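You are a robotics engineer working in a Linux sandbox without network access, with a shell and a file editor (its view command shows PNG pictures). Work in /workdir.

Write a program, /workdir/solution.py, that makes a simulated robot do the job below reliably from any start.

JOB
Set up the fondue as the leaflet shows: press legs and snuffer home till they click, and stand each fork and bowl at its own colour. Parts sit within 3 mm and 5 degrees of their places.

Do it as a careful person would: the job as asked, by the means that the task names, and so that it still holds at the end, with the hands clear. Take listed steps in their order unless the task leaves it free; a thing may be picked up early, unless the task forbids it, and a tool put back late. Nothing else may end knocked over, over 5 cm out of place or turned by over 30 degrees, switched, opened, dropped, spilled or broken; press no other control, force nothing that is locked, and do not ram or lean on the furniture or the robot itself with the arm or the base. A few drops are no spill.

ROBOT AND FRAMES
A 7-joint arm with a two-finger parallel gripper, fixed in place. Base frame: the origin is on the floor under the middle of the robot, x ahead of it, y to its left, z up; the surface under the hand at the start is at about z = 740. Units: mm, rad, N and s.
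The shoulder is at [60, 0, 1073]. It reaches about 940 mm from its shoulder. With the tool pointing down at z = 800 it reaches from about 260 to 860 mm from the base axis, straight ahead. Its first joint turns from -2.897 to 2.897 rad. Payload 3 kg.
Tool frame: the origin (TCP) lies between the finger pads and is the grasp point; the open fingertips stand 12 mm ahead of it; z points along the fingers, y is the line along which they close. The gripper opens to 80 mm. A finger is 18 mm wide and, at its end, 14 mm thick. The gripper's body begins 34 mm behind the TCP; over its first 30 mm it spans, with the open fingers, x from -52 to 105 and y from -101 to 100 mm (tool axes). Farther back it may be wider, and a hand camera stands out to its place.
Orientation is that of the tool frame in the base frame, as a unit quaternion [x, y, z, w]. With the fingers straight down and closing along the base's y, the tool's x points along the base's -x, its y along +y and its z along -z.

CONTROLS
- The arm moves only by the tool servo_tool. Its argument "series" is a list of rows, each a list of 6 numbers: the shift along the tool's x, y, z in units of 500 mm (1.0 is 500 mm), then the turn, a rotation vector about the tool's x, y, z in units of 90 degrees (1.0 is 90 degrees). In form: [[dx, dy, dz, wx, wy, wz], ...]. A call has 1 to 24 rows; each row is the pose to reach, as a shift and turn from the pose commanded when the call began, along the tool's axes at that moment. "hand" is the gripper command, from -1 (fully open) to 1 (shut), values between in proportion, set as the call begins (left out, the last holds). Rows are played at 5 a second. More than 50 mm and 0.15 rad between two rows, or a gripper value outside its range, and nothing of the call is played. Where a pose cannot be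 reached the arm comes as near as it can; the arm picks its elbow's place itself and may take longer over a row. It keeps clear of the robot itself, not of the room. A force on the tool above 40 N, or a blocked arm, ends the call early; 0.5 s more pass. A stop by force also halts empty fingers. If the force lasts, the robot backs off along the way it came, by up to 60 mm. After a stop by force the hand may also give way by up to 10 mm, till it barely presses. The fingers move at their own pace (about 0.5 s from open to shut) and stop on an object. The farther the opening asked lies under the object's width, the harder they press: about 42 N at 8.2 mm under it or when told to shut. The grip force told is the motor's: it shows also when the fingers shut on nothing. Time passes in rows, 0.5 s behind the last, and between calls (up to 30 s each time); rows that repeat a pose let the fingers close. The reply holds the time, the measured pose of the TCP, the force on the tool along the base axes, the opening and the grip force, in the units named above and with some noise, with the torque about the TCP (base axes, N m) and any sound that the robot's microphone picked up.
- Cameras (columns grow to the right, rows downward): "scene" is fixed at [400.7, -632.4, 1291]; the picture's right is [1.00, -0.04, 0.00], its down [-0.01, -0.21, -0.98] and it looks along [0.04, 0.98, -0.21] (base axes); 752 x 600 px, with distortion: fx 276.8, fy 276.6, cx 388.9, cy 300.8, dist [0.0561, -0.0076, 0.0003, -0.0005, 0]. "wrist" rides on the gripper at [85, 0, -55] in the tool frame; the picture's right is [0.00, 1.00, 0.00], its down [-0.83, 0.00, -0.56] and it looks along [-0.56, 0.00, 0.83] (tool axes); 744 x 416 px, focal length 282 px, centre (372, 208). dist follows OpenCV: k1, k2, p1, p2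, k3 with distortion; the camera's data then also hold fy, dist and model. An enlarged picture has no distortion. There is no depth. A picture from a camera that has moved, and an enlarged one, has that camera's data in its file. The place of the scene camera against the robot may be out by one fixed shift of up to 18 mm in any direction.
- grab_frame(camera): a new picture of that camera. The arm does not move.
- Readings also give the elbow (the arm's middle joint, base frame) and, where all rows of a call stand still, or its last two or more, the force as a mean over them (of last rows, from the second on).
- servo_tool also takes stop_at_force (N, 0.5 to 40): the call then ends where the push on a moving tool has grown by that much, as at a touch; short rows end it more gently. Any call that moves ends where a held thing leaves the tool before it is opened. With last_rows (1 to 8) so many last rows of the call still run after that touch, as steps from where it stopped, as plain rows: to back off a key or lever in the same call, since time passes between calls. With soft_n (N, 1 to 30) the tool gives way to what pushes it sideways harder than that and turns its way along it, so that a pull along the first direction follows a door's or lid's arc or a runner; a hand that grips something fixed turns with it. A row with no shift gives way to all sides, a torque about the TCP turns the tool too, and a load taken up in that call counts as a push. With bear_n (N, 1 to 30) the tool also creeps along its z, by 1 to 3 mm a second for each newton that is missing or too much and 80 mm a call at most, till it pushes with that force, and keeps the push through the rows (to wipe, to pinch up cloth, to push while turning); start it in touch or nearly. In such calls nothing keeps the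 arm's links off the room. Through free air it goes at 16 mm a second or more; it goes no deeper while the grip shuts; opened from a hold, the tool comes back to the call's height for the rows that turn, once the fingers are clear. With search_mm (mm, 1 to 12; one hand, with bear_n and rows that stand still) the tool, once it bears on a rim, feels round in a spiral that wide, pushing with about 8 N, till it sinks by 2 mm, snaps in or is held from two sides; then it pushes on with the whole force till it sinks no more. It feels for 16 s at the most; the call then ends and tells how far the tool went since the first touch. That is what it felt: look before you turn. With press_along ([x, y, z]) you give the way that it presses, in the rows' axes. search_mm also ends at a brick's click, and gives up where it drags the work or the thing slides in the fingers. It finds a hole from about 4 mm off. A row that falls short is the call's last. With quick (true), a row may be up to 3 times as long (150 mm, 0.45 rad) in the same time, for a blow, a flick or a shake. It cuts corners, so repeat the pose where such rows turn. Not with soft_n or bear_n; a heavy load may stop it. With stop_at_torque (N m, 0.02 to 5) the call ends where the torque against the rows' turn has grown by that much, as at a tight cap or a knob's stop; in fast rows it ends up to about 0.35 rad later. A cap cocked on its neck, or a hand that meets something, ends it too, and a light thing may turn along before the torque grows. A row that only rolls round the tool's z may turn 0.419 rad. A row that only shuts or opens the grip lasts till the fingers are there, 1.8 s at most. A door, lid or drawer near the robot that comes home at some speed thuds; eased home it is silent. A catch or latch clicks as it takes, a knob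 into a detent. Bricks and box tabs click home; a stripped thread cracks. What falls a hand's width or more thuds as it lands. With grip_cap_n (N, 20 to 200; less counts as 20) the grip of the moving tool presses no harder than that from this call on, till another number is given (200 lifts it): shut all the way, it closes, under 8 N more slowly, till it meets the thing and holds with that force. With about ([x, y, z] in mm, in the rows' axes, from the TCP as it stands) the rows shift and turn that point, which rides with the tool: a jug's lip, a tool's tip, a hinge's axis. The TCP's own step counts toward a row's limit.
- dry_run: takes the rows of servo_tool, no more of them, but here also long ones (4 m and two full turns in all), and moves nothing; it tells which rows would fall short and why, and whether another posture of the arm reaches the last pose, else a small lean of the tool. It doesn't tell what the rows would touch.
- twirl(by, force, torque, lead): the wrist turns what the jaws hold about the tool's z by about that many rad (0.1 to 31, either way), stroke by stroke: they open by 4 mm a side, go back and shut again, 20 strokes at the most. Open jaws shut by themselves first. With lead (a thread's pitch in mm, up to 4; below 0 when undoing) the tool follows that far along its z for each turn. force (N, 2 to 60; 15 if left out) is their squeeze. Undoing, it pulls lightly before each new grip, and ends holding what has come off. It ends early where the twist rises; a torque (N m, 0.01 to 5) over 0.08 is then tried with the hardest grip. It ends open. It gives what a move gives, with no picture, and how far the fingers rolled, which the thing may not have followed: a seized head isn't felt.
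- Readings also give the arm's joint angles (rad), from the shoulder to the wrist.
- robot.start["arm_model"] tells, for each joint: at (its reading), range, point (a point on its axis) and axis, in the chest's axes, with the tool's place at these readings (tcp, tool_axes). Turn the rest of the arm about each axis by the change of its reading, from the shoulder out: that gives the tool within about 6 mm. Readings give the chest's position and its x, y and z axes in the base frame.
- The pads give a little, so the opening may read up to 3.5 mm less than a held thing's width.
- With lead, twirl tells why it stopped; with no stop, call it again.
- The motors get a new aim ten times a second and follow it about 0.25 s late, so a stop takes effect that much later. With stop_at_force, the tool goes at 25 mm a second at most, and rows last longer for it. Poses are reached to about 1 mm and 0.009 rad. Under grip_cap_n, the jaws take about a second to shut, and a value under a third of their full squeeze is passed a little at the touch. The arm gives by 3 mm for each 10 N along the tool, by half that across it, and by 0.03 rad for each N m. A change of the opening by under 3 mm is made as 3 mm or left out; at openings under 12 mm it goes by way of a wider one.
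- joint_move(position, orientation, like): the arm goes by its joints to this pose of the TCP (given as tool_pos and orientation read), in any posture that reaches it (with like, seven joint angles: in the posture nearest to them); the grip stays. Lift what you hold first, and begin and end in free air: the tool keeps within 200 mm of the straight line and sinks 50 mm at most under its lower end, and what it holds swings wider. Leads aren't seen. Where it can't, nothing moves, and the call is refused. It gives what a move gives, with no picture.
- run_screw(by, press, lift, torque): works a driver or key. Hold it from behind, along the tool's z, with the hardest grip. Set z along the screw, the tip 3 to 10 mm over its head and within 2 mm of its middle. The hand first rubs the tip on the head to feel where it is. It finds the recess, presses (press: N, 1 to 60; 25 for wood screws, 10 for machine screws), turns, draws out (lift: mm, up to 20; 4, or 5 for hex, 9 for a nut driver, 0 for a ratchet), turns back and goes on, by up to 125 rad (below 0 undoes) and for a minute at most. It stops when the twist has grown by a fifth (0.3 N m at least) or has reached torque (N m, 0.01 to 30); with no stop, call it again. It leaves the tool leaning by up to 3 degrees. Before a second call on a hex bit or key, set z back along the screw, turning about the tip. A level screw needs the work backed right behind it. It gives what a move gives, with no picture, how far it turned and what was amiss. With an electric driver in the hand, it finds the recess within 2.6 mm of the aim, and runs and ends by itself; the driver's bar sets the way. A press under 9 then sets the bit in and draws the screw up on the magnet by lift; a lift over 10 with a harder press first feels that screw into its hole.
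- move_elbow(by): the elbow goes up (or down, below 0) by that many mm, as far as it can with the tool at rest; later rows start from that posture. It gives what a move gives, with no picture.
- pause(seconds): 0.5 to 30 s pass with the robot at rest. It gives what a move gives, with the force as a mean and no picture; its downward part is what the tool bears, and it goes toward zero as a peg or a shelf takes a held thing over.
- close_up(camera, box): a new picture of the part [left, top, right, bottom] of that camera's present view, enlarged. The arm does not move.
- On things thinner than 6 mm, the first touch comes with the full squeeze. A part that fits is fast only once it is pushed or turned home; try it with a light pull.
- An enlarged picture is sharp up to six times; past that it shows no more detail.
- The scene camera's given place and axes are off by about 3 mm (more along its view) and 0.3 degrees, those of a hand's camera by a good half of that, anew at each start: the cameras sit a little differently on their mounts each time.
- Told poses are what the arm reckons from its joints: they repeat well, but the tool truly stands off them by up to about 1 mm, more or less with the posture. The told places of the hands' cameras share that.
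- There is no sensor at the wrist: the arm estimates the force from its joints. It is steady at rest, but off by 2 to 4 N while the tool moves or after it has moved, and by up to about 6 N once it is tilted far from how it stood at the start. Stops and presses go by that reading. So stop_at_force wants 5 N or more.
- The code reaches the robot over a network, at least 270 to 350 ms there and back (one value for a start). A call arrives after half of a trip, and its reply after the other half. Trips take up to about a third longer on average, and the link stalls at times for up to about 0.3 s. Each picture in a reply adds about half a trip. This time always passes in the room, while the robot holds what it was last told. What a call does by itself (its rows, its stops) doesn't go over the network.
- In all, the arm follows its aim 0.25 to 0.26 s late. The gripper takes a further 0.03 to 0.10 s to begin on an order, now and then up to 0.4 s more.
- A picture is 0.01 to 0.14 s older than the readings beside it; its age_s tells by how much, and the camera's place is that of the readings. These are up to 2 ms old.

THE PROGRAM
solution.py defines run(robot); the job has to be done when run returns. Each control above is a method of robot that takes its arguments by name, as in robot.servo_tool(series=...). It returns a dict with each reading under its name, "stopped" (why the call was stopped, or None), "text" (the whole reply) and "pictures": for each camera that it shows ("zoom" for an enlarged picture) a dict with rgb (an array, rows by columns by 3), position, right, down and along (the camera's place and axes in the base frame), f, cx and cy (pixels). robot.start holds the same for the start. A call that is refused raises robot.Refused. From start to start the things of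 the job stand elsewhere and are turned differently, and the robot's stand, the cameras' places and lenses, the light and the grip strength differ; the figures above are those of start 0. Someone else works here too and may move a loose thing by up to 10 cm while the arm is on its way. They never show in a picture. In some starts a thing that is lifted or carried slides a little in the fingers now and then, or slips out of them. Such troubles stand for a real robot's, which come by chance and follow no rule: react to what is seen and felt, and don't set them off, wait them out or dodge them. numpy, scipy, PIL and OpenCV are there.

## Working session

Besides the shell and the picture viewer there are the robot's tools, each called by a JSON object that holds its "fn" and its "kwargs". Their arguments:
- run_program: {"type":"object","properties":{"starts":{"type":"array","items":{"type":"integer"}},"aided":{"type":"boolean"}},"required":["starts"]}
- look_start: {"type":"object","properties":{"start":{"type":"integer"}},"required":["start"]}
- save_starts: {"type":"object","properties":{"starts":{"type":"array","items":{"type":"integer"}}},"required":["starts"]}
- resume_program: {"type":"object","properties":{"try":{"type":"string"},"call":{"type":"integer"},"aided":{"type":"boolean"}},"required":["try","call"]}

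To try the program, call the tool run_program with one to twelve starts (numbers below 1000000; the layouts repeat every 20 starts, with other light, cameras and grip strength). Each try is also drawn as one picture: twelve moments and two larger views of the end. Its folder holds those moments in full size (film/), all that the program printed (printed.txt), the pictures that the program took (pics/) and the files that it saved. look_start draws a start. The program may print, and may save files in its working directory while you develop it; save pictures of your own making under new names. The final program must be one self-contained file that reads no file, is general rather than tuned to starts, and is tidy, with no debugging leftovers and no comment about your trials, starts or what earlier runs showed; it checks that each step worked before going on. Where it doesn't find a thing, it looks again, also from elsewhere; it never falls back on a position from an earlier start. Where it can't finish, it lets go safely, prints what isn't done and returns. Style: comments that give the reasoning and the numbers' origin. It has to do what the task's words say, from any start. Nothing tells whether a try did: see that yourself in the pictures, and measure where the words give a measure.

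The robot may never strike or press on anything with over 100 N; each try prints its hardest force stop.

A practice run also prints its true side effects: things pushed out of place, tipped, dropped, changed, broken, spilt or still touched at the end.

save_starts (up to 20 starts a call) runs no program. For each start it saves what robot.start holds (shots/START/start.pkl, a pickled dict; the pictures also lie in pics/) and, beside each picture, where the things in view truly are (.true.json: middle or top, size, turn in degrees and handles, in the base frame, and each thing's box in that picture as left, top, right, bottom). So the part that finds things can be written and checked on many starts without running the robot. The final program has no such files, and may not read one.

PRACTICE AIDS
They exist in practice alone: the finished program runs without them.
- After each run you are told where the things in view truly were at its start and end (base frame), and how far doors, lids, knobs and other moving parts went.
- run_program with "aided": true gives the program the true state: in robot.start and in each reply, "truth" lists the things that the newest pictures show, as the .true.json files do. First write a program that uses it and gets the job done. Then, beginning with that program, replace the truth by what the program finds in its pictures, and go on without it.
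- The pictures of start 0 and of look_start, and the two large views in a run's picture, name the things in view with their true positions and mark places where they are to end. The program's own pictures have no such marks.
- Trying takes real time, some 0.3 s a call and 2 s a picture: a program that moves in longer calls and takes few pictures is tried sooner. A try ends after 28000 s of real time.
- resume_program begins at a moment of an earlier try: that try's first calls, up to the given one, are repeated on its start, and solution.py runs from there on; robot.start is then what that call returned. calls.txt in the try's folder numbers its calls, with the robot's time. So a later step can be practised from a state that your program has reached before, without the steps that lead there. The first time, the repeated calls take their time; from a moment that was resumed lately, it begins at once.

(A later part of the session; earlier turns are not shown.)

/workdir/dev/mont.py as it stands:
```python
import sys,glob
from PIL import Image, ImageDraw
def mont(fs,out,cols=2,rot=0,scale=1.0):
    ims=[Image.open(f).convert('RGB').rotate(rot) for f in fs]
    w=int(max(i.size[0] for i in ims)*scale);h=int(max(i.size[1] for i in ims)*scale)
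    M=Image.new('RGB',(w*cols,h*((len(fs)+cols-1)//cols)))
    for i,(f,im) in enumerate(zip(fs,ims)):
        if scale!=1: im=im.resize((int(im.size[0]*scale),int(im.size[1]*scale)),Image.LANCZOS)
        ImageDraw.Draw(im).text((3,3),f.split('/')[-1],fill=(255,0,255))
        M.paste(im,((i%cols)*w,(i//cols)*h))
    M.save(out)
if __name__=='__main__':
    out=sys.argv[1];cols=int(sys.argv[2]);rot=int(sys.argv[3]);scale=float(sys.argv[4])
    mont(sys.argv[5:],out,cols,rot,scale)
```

{"fn": "run_program", "kwargs": {"starts": [3]}}

```text
start 3: the program ran to its end; ended at 240 s after 112 calls; force stops 0; side effects: none; picture: runs/011_start3/film.png
truly, at the start (base frame, mm): fondue board middle [467.0, 325.0, 777.0], turned -45.0 degrees; fondue burner middle [651.0, -49.0, 761.0], turned -45.0 degrees; pot ring middle [575.0, 76.0, 756.0], turned -45.0 degrees; fondue pot middle [699.0, 190.0, 781.0], turned -45.0 degrees; fondue fork middle [144.0, 606.0, 764.0], turned -43.0 degrees; fondue fork middle [166.0, 585.0, 764.0], turned -43.0 degrees; fondue fork middle [189.0, 563.0, 764.0], turned -43.0 degrees; fondue fork middle [211.0, 542.0, 764.0], turned -43.0 degrees; fondue fork middle [234.0, 521.0, 764.0], turned -43.0 degrees; fondue fork middle [256.0, 499.0, 764.0], turned -43.0 degrees; sauce bowl middle [232.0, 385.0, 762.0], turned -43.0 degrees; sauce bowl middle [301.0, 458.0, 762.0], turned -43.0 degrees; sauce bowl middle [370.0, 530.0, 762.0], turned -43.0 degrees; burner snuffer middle [714.0, 14.0, 757.0], turned -45.0 degrees; stove leg middle [759.0, 90.0, 786.0], turned -45.0 degrees; stove leg middle [790.0, 59.0, 786.0], turned -45.0 degrees
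truly, at the end (base frame, mm): fondue board middle [467.0, 325.0, 777.0], turned -45.0 degrees; fondue burner middle [466.0, 325.0, 777.0], turned -44.0 degrees; pot ring middle [575.0, 76.0, 756.0], turned -45.0 degrees; fondue pot middle [699.0, 189.0, 781.0], turned -45.0 degrees; fondue fork middle [144.0, 606.0, 764.0], turned -43.0 degrees; fondue fork middle [166.0, 585.0, 764.0], turned -43.0 degrees; fondue fork middle [189.0, 563.0, 764.0], turned -43.0 degrees; fondue fork middle [211.0, 542.0, 764.0], turned -43.0 degrees; fondue fork middle [234.0, 521.0, 764.0], turned -43.0 degrees; fondue fork middle [256.0, 499.0, 764.0], turned -43.0 degrees; sauce bowl middle [232.0, 385.0, 762.0], turned -43.0 degrees; sauce bowl middle [301.0, 458.0, 762.0], turned -43.0 degrees; sauce bowl middle [370.0, 530.0, 762.0], turned -43.0 degrees; burner snuffer middle [466.0, 325.0, 800.0], turned -45.0 degrees; stove leg middle [759.0, 90.0, 786.0], turned -45.0 degrees; stove leg middle [790.0, 59.0, 786.0], turned -45.0 degrees
e leg 1 v91 (-18.3 108.7 28.8 lean 6.6 yaw -1) score 0.38 moved [1.2 3.9 1.6]
[92 256s]    see leg 1 v92 (-31.8 132.0 31.5 lean 24.4 yaw -12) score 0.09 moved [ 6.4 29.2 19.1]
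[93 257s]    see leg 1 v93 (-54.8 91.5 25.8 lean 2.6 yaw 30) score 0.39 moved [-0.2 -1.3  5.8]
[95 275s]    cand leg 1 v95 14.0s (319.2 54.0 0.0 lean 0.1 yaw 1) 0.42 | (317.3 50.3 20.4 lean 2.5 yaw -0) 0.37 | (320.5 56.6 5.2 lean 3.7 yaw -11) 0.33
[96 290s]    see leg 1 v96 (317.6 50.8 -4.9 lean 1.2 yaw 7) score 0.28 moved [-3.4 -1.2 -4.9]
[97 291s]    see leg 1 v97 (316.5 47.3 18.7 lean 1.5 yaw -2) score 0.22 moved [-2.7 -1.5 -1.8]
[98 293s]    see leg 1 v98 (319.2 52.5 11.8 lean 2.2 yaw -6) score 0.33 moved [-3.8 -2.   6.6]
[100 303s]    jump err 0.03
[102 319s]    cand leg 1 v102 11.8s (297.1 29.8 -1.3 lean 2.3 yaw -1) 0.45 | (301.5 24.3 16.3 lean 2.9 yaw 0) 0.39 | (304.5 37.7 10.6 lean 1.7 yaw 0) 0.38
[103 330s]    see leg 1 v103 (292.1 22.6 -2.4 lean 9.5 yaw -2) score 0.24 moved [-8.5 -1.6 -1.1]
[104 332s]    see leg 1 v104 (302.5 22.4 22.5 lean 4.4 yaw 10) score 0.22 moved [-0.6 -2.1  6.2]
[105 334s]    see leg 1 v105 (302.6 32.5 18.7 lean 1.8 yaw 1) score 0.18 moved [-5.  -2.4  8.2]
[107 351s]    cand leg 1 v107 11.5s (-277.3 -88.4 4.5 lean 2.5 yaw 11) 0.61 | (-277.6 -85.6 25.0 lean 1.9 yaw 0) 0.60 | (-277.4 -14.3 -0.5 lean 4.7 yaw 0) 0.52
[108 363s]    see leg 1 v108 (-280.4 -84.9 4.6 lean 5.9 yaw 8) score 0.37 moved [0.3 4.6 0.1]
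[109 365s]    see leg 1 v109 (-279.9 -75.9 22.4 lean 10.6 yaw -4) score 0.36 moved [ 5.2  8.4 -2.6]
[110 367s]    see leg 1 v110 (-277.5 -16.8 -1.5 lean 5.4 yaw 0) score 0.54 moved [-1.8 -1.7 -1. ]
[110 368s] PLAN leg 1 (-277.5 -16.8 -1.5 lean 5.4 yaw 0) 1.5s cost 0.90 grip 0.00 pick (-278.0 -10.8 62.2 lean 174.6 yaw -120) end (-43.8 43.8 116.1 lean 180.0 yaw -120) n 2 jump False
[112 373s]    see leg 1 v112 (-276.1 -9.6 5.1 lean 3.0 yaw 0) score 0.14 moved [6.  4.2 6.7]
[112 373s] MISHAP in take it is not where it was
Traceback (most recent call last):
  File "solution.py", line 1415, in run
    else: _run(_Rec(robot))
          ~~~~^^^^^^^^^^^^^
  File "solution.py", line 1342, in run
    job.install(part)
    ~~~~~~~~~~~^^^^^^
  File "solution.py", line 1328, in install
    self.take(part, plan)
    ~~~~~~~~~^^^^^^^^^^^^
  File "solution.py", line 1373, in f
    try: r=g(*a,**k)
           ~^^^^^^^^
  File "solution.py", line 1223, in take
    raise Mishap("it is not where it was")
<run_path>.Mishap: it is not where it was

[112 373s] END cpu 84
```

```bash
cd /workdir/runs/011_start3 && head -120 printed.txt | cut -c1-210; ls
```

```text
[1 2s]    see board v1 (467.1 327.1 737.2 lean 0.0 yaw -45) score 0.76 moved [ 3.3 -0.1 -2.8]
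[1 2s]    see board v1 (467.2 327.2 737.2 lean 0.0 yaw -45) score 0.76 moved [ 2.3  0.  -2.8]
[1 2s]    see board v1 (388.2 259.7 737.8 lean 0.0 yaw 129) score 0.23 moved [-0.7 -0.9 -2.2]
[9 21s]    see board v9 (1.7 0.3 -0.1 lean 0.0 yaw 0) score 0.88 moved [ 1.4 -1.  -0.1]
[9 21s] BOARD [467.3 325.8 740.5] -44.84 mount [-0.72  0.56 -3.31] [-0.0003 -0.001   0.0001] ['white fork', 'purple fork', 'yellow fork', 'green fork', 'blue fork', 'red fork', 'green bowl', 'yellow bowl', 'red
[11 26s]    cand red bowl v11 0.1s (-208.1 -123.0 3.9 lean 0.0 yaw 0) 0.84 | (-216.5 -118.3 4.5 lean 0.1 yaw 0) 0.36 | (-233.8 -112.5 3.9 lean 0.2 yaw 3) 0.23
[11 26s]    cand yellow bowl v11 0.1s (-210.8 -23.1 4.0 lean 0.0 yaw 0) 0.76 | (-211.4 -24.4 4.0 lean 0.2 yaw 0) 0.71 | (-214.9 -20.3 3.8 lean 0.1 yaw 4) 0.66
[11 26s]    cand green bowl v11 0.1s (-213.4 76.8 4.0 lean 0.1 yaw 0) 0.81 | (-221.2 73.8 3.9 lean 0.1 yaw -0) 0.57 | (-239.1 71.7 3.8 lean 0.1 yaw 0) 0.39
[11 26s]    cand red fork v11 0.1s (-434.6 76.5 24.2 lean 89.9 yaw 3) 0.64 | (-428.3 61.1 23.8 lean 90.0 yaw 1) 0.57 | (-177.6 40.0 24.2 lean 90.0 yaw 1) 0.51
[11 26s]    cand blue fork v11 0.1s (-396.2 77.7 24.0 lean 90.0 yaw 0) 0.54 | (-403.1 70.0 23.9 lean 90.0 yaw 3) 0.41 | (-399.9 97.6 24.0 lean 90.0 yaw -0) 0.39
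[12 28s]    see blue fork v12 (-394.5 76.9 23.9 lean 89.9 yaw 0) score 0.49 moved [ 0.7 -1.7 -0.1]
[13 30s]    see blue fork v13 (-403.9 76.3 23.9 lean 89.9 yaw 3) score 0.51 moved [ 3.9  5.  -0. ]
[13 30s]    cand green fork v11 0.2s (-366.1 76.9 23.7 lean 90.0 yaw 0) 0.54 | (-366.1 65.3 23.9 lean 90.0 yaw 0) 0.42 | (-372.0 102.8 24.1 lean 90.0 yaw 5) 0.41
[14 32s]    see green fork v14 (-363.0 77.9 23.8 lean 89.8 yaw 0) score 0.50 moved [ 2.9 -1.4  0.2]
[14 32s]    cand yellow fork v11 0.3s (-343.5 79.0 24.1 lean 90.0 yaw 4) 0.58 | (-452.7 14.4 24.0 lean 90.0 yaw 1) 0.56 | (-452.9 27.7 24.0 lean 90.0 yaw 1) 0.52
[15 34s]    see yellow fork v15 (-343.3 79.3 25.1 lean 89.6 yaw 4) score 0.49 moved [0.4 0.2 1. ]
[16 35s]    see yellow fork v16 (-452.6 16.9 24.0 lean 90.0 yaw 1) score 0.44 moved [1.9 1.7 0. ]
[17 37s]    see yellow fork v17 (-453.0 26.5 24.1 lean 89.9 yaw 1) score 0.37 moved [-0.9 -0.9  0.1]
[17 37s]    cand purple fork v11 0.2s (-304.6 80.2 23.9 lean 89.9 yaw 1) 0.69 | (-306.6 71.9 23.8 lean 90.0 yaw 4) 0.46 | (-303.8 85.5 23.7 lean 90.0 yaw 0) 0.42
[17 38s]    cand white fork v11 0.8s (-273.9 80.4 23.9 lean 90.0 yaw 1) 0.79 | (-456.2 16.8 23.9 lean 90.1 yaw 3) 0.52 | (-447.1 53.3 24.0 lean 90.0 yaw 0) 0.47
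[19 45s]    cand yellow fork v19 0.4s (-332.9 78.6 24.1 lean 90.0 yaw 0) 0.55 | (-335.1 72.3 23.9 lean 89.9 yaw 0) 0.52 | (-450.3 12.9 24.1 lean 90.0 yaw 0) 0.51
[20 46s]    see yellow fork v20 (-332.6 78.6 24.4 lean 89.8 yaw 0) score 0.56 moved [ 0.2 -0.2  0.3]
[22 54s]    cand pot v22 2.1s (260.0 67.1 3.7 lean 0.1 yaw 0) 0.86 | (272.2 -93.4 3.8 lean 0.1 yaw 76) 0.38 | (262.0 -90.2 2.9 lean 0.2 yaw 88) 0.34
[22 55s]    cand ring v22 0.7s (253.0 -100.3 11.6 lean 0.0 yaw -0) 0.76 | (258.7 -98.8 12.0 lean 0.0 yaw 2) 0.33 | (257.8 69.6 12.2 lean 0.1 yaw 46) 0.33
[22 56s]    cand leg 4 v22 0.3s (416.6 39.1 4.3 lean 0.1 yaw 0) 0.47 | (373.0 38.8 4.1 lean 0.2 yaw -0) 0.45 | (411.7 89.8 4.1 lean 0.2 yaw 0) 0.43
[23 59s]    see leg 4 v23 (416.2 38.5 4.5 lean 0.4 yaw 0) score 0.68 moved [-0.7 -0.1  0.2]
[23 60s]    cand leg 3 v22 0.3s (373.0 38.8 4.1 lean 0.2 yaw -0) 0.45 | (411.7 89.8 4.1 lean 0.2 yaw 0) 0.43 | (458.0 -113.2 3.9 lean 0.1 yaw -3) 0.35
[24 61s]    see leg 3 v24 (372.6 38.4 4.4 lean 0.4 yaw 0) score 0.72 moved [-0.6 -0.   0.3]
[24 61s]    cand leg 2 v22 0.2s (411.7 89.8 4.1 lean 0.2 yaw 0) 0.43 | (458.0 -113.2 3.9 lean 0.1 yaw -3) 0.35 | (221.6 27.5 3.9 lean 0.3 yaw -0) 0.28
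[25 63s]    see leg 2 v25 (411.2 87.9 5.1 lean 1.6 yaw 7) score 0.28 moved [-1.7 -1.   1. ]
[26 64s]    see leg 2 v26 (460.9 -112.5 4.2 lean 0.2 yaw -3) score 0.20 moved [ 2.6 -1.5  0.2]
[27 65s]    see leg 2 v27 (218.0 27.0 4.4 lean 0.1 yaw -10) score 0.08 moved [-2.9  2.2  0.4]
[27 66s]    cand leg 1 v22 0.3s (411.7 89.8 4.1 lean 0.2 yaw 0) 0.43 | (458.0 -113.2 3.9 lean 0.1 yaw -3) 0.35 | (221.6 27.5 3.9 lean 0.3 yaw -0) 0.28
[28 67s]    see leg 1 v28 (411.2 87.9 5.0 lean 1.4 yaw 8) score 0.27 moved [-1.6 -1.   1. ]
[29 68s]    see leg 1 v29 (457.8 -110.6 4.7 lean 0.3 yaw -3) score 0.20 moved [1.7 1.9 0.7]
[30 70s]    see leg 1 v30 (218.1 26.8 4.4 lean 0.1 yaw -11) score 0.09 moved [-2.9  1.9  0.5]
[30 70s]    cand snuffer v22 0.2s (394.6 -45.7 3.7 lean 0.0 yaw 0) 0.89 | (413.1 119.8 3.9 lean 0.1 yaw -0) 0.33 | (377.4 124.3 3.7 lean 0.2 yaw -2) 0.29
[30 70s]    cand burner v22 0.1s (394.6 -135.4 3.8 lean 0.0 yaw 0) 0.94 | (394.3 -131.4 3.5 lean 0.1 yaw -0) 0.73 | (399.6 -133.4 3.9 lean 0.0 yaw -2) 0.60
[32 77s]    cand leg 2 v32 0.3s (373.2 98.8 3.9 lean 0.1 yaw 0) 0.41 | (263.2 14.9 3.5 lean 0.2 yaw -1) 0.33 | (315.7 74.4 4.1 lean 0.1 yaw 0) 0.31
[33 79s]    see leg 2 v33 (373.0 98.4 4.3 lean 0.4 yaw 1) score 0.69 moved [-0.4 -0.1  0.4]
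[33 79s]    cand leg 1 v32 0.2s (263.2 14.9 3.5 lean 0.2 yaw -1) 0.33 | (315.7 74.4 4.1 lean 0.1 yaw 0) 0.31 | (253.4 16.4 3.8 lean 0.0 yaw -0) 0.27
[34 80s]    see leg 1 v34 (263.8 13.8 3.6 lean 1.2 yaw -2) score 0.15 moved [-0.3 -1.3  0.1]
[35 82s]    see leg 1 v35 (314.9 76.8 4.1 lean 0.2 yaw -0) score 0.14 moved [1.1 2.3 0.1]
[37 91s]    jump err 0.06
[39 95s]    cand leg 1 v39 0.3s (422.6 103.2 3.9 lean 0.1 yaw 0) 0.38 | (302.6 36.6 4.1 lean 0.7 yaw 0) 0.32 | (311.2 43.3 3.6 lean 0.2 yaw -13) 0.32
[40 96s]    see leg 1 v40 (421.5 102.8 4.4 lean 0.2 yaw -1) score 0.30 moved [-1.   0.5  0.5]
[41 98s]    see leg 1 v41 (302.8 36.8 4.0 lean 1.1 yaw -3) score 0.21 moved [ 0.3 -0.  -0.1]
[42 99s]    see leg 1 v42 (311.5 45.8 3.5 lean 0.8 yaw -11) score 0.02 moved [ 1.9  1.5 -0. ]
[42 99s] SURVEY missing ['leg 1']
[42 100s] PLAN burner (394.6 -135.4 3.8 lean 0.0 yaw 0) 0.9s cost 1.02 grip 0.00 pick (394.6 -135.4 26.8 lean 180.0 yaw -97) end (-0.0 0.0 65.0 lean 180.0 yaw -98) n 2 jump False
[45 107s]    see burner v45 (395.0 -135.7 3.9 lean 0.1 yaw 0) score 0.84 moved [ 0.  -0.4  0.1]
[48 113s]    see burner v48 (395.1 -135.7 3.9 lean 0.2 yaw 0) score 0.50 moved [ 0.1 -0.1  0. ]
[53 121s]   took gap 54.7 held [-0.2  0.   0.6]
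[56 131s]    held burner v56 shift [ 0.2 -0.2 -0.2] turn [0.5 0.3 0. ] score 0.56 (1.0 -0.2 41.1 lean 0.7 yaw -0)
[56 131s]    see board v56 (0.2 -0.3 0.0 lean 0.0 yaw -0) score 0.20 moved [-0.  -0.4  0. ]
[57 133s]   aligned off [-0.2 -0.1 15.6] lean 0.2
[58 137s]     servo_tool STOP stopped in row 10: the force on the tool changed by as much as was asked; t [] z 783.8 gap 54.7
[58 137s]   put off [ 0.2 -0.9 -0.1]
[62 143s]    see burner v62 (0.8 -0.6 19.8 lean 0.2 yaw 0) score 0.90 moved [ 0.1 -1.  -0.2]
[62 143s]   SITS burner True off [ 0.  -1.  -0.2]
[62 144s] PLAN snuffer (394.6 -45.7 3.7 lean 0.0 yaw 0) 0.5s cost 0.87 grip 0.00 pick (394.6 -45.7 29.2 lean 180.0 yaw -90) end (0.8 -0.6 92.4 lean 180.0 yaw -90) n 17 jump False
[64 149s]    see snuffer v64 (395.1 -45.8 3.9 lean 0.0 yaw 0) score 0.60 moved [ 0.3 -0.5  0.2]
[69 157s]    see snuffer v69 (395.1 -45.8 3.8 lean 0.0 yaw 0) score 0.67 moved [ 0.   0.1 -0.2]
[73 162s]   took gap 14.8 held [-0.2  0.   0.3]
[76 173s]    held snuffer v76 shift [-0.  -0.2 -0.3] turn [0.1 0.1 0. ] score 0.70 (1.9 -0.5 66.9 lean 0.1 yaw -0)
[76 173s]    see burner v76 (1.0 -0.7 20.3 lean 0.2 yaw 0) score 0.30 moved [ 0.1 -0.2  0.5]
[77 176s]   aligned off [-0.1 -0.1 19.2] lean 0.1
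[78 181s]     servo_tool STOP stopped in row 13: the force on the tool changed by as much as was asked; t [] z 813.3 gap 14.8
[79 186s]     servo_tool STOP stopped in row 6: the force on the tool changed by as much as was asked; th ['heard: snap'] z 811.9 gap 14.8
[79 186s]   put off [-0.1  0.6 -0.5]
[83 193s]    see snuffer v83 (-0.1 -0.7 46.0 lean 0.4 yaw -0) score 0.54 moved [-0.8  0.8 -0.3]
[83 193s]   SITS snuffer True off [-0.8  0.9 -0.3]
[85 208s]    cand leg 1 v85 11.7s (157.1 50.5 11.7 lean 92.9 yaw -178) 0.46 | (34.7 -98.2 4.9 lean 5.7 yaw 0) 0.45 | (141.3 -76.9 39.4 lean 99.6 yaw 4) 0.44
[86 220s]    see leg 1 v86 (154.6 47.1 19.5 lean 101.2 yaw 174) score 0.13 moved [-4.2 -0.6  7.9]
[87 222s]    see leg 1 v87 (36.8 -101.4 9.3 lean 9.0 yaw 0) score 0.39 moved [-0.8 -3.8  4.4]
[88 223s]    see leg 1 v88 (145.3 -79.7 38.6 lean 102.7 yaw 3) score 0.31 moved [ 0.9 -4.8 -0.8]
[90 242s]    cand leg 1 v90 12.9s (-16.4 105.1 27.2 lean 2.8 yaw -10) 0.58 | (-15.7 106.8 12.4 lean 1.8 yaw 5) 0.52 | (-55.5 92.6 19.9 lean 0.9 yaw 13) 0.51
[91 254s]    see leg 1 v91 (-18.3 108.7 28.8 lean 6.6 yaw -1) score 0.38 moved [1.2 3.9 1.6]
[92 256s]    see leg 1 v92 (-31.8 132.0 31.5 lean 24.4 yaw -12) score 0.09 moved [ 6.4 29.2 19.1]
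[93 257s]    see leg 1 v93 (-54.8 91.5 25.8 lean 2.6 yaw 30) score 0.39 moved [-0.2 -1.3  5.8]
[95 275s]    cand leg 1 v95 14.0s (319.2 54.0 0.0 lean 0.1 yaw 1) 0.42 | (317.3 50.3 20.4 lean 2.5 yaw -0) 0.37 | (320.5 56.6 5.2 lean 3.7 yaw -11) 0.33
[96 290s]    see leg 1 v96 (317.6 50.8 -4.9 lean 1.2 yaw 7) score 0.28 moved [-3.4 -1.2 -4.9]
[97 291s]    see leg 1 v97 (316.5 47.3 18.7 lean 1.5 yaw -2) score 0.22 moved [-2.7 -1.5 -1.8]
[98 293s]    see leg 1 v98 (319.2 52.5 11.8 lean 2.2 yaw -6) score 0.33 moved [-3.8 -2.   6.6]
[100 303s]    jump err 0.03
[102 319s]    cand leg 1 v102 11.8s (297.1 29.8 -1.3 lean 2.3 yaw -1) 0.45 | (301.5 24.3 16.3 lean 2.9 yaw 0) 0.39 | (304.5 37.7 10.6 lean 1.7 yaw 0) 0.38
[103 330s]    see leg 1 v103 (292.1 22.6 -2.4 lean 9.5 yaw -2) score 0.24 moved [-8.5 -1.6 -1.1]
[104 332s]    see leg 1 v104 (302.5 22.4 22.5 lean 4.4 yaw 10) score 0.22 moved [-0.6 -2.1  6.2]
[105 334s]    see leg 1 v105 (302.6 32.5 18.7 lean 1.8 yaw 1) score 0.18 moved [-5.  -2.4  8.2]
[107 351s]    cand leg 1 v107 11.5s (-277.3 -88.4 4.5 lean 2.5 yaw 11) 0.61 | (-277.6 -85.6 25.0 lean 1.9 yaw 0) 0.60 | (-277.4 -14.3 -0.5 lean 4.7 yaw 0) 0.52
[108 363s]    see leg 1 v108 (-280.4 -84.9 4.6 lean 5.9 yaw 8) score 0.37 moved [0.3 4.6 0.1]
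[109 365s]    see leg 1 v109 (-279.9 -75.9 22.4 lean 10.6 yaw -4) score 0.36 moved [ 5.2  8.4 -2.6]
[110 367s]    see leg 1 v110 (-277.5 -16.8 -1.5 lean 5.4 yaw 0) score 0.54 moved [-1.8 -1.7 -1. ]
[110 368s] PLAN leg 1 (-277.5 -16.8 -1.5 lean 5.4 yaw 0) 1.5s cost 0.90 grip 0.00 pick (-278.0 -10.8 62.2 lean 174.6 yaw -120) end (-43.8 43.8 116.1 lean 180.0 yaw -120) n 2 jump False
[112 373s]    see leg 1 v112 (-276.1 -9.6 5.1 lean 3.0 yaw 0) score 0.14 moved [6.  4.2 6.7]
[112 373s] MISHAP in take it is not where it was
Traceback (most recent call last):
  File "solution.py", line 1415, in run
    else: _run(_Rec(robot))
          ~~~~^^^^^^^^^^^^^
  File "solution.py", line 1342, in run
    job.install(part)
    ~~~~~~~~~~~^^^^^^
  File "solution.py", line 1328, in install
    self.take(part, plan)
    ~~~~~~~~~^^^^^^^^^^^^
  File "solution.py", line 1373, in f
    try: r=g(*a,**k)
           ~^^^^^^^^
  File "solution.py", line 1223, in take
    raise Mishap("it is not where it was")
<run_path>.Mishap: it is not where it was

[112 373s] END cpu 84
calls.txt
film
film.png
log.pkl
ov001.jpg
ov003.jpg
ov005.jpg
ov007.jpg
ov009.jpg
ov011.jpg
ov012.jpg
ov013.jpg
ov014.jpg
ov015.jpg
ov016.jpg
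ov017.jpg
ov019.jpg
ov020.jpg
ov022.jpg
ov023.jpg
ov024.jpg
ov025.jpg
ov026.jpg
ov027.jpg
ov028.jpg
ov029.jpg
ov030.jpg
ov032.jpg
ov033.jpg
ov034.jpg
ov035.jpg
ov039.jpg
ov040.jpg
ov041.jpg
ov042.jpg
ov045.jpg
ov048.jpg
ov056.jpg
ov062.jpg
ov064.jpg
ov069.jpg
ov076.jpg
ov083.jpg
ov085.jpg
ov086.jpg
ov087.jpg
ov088.jpg
ov090.jpg
ov091.jpg
ov092.jpg
ov093.jpg
ov095.jpg
ov096.jpg
ov097.jpg
ov098.jpg
ov102.jpg
ov103.jpg
ov104.jpg
ov105.jpg
ov107.jpg
ov108.jpg
ov109.jpg
ov110.jpg
ov112.jpg
pics
printed.txt
solution.py
```

```bash
cd /workdir/runs/011_start3 && python3 ../../dev/mont.py ../../pics/a.png 2 0 1 ov011.jpg ov013.jpg ov022.jpg ov032.jpg ov033.jpg ov040.jpg ov056.jpg ov076.jpg
```

```text
(no output)
```

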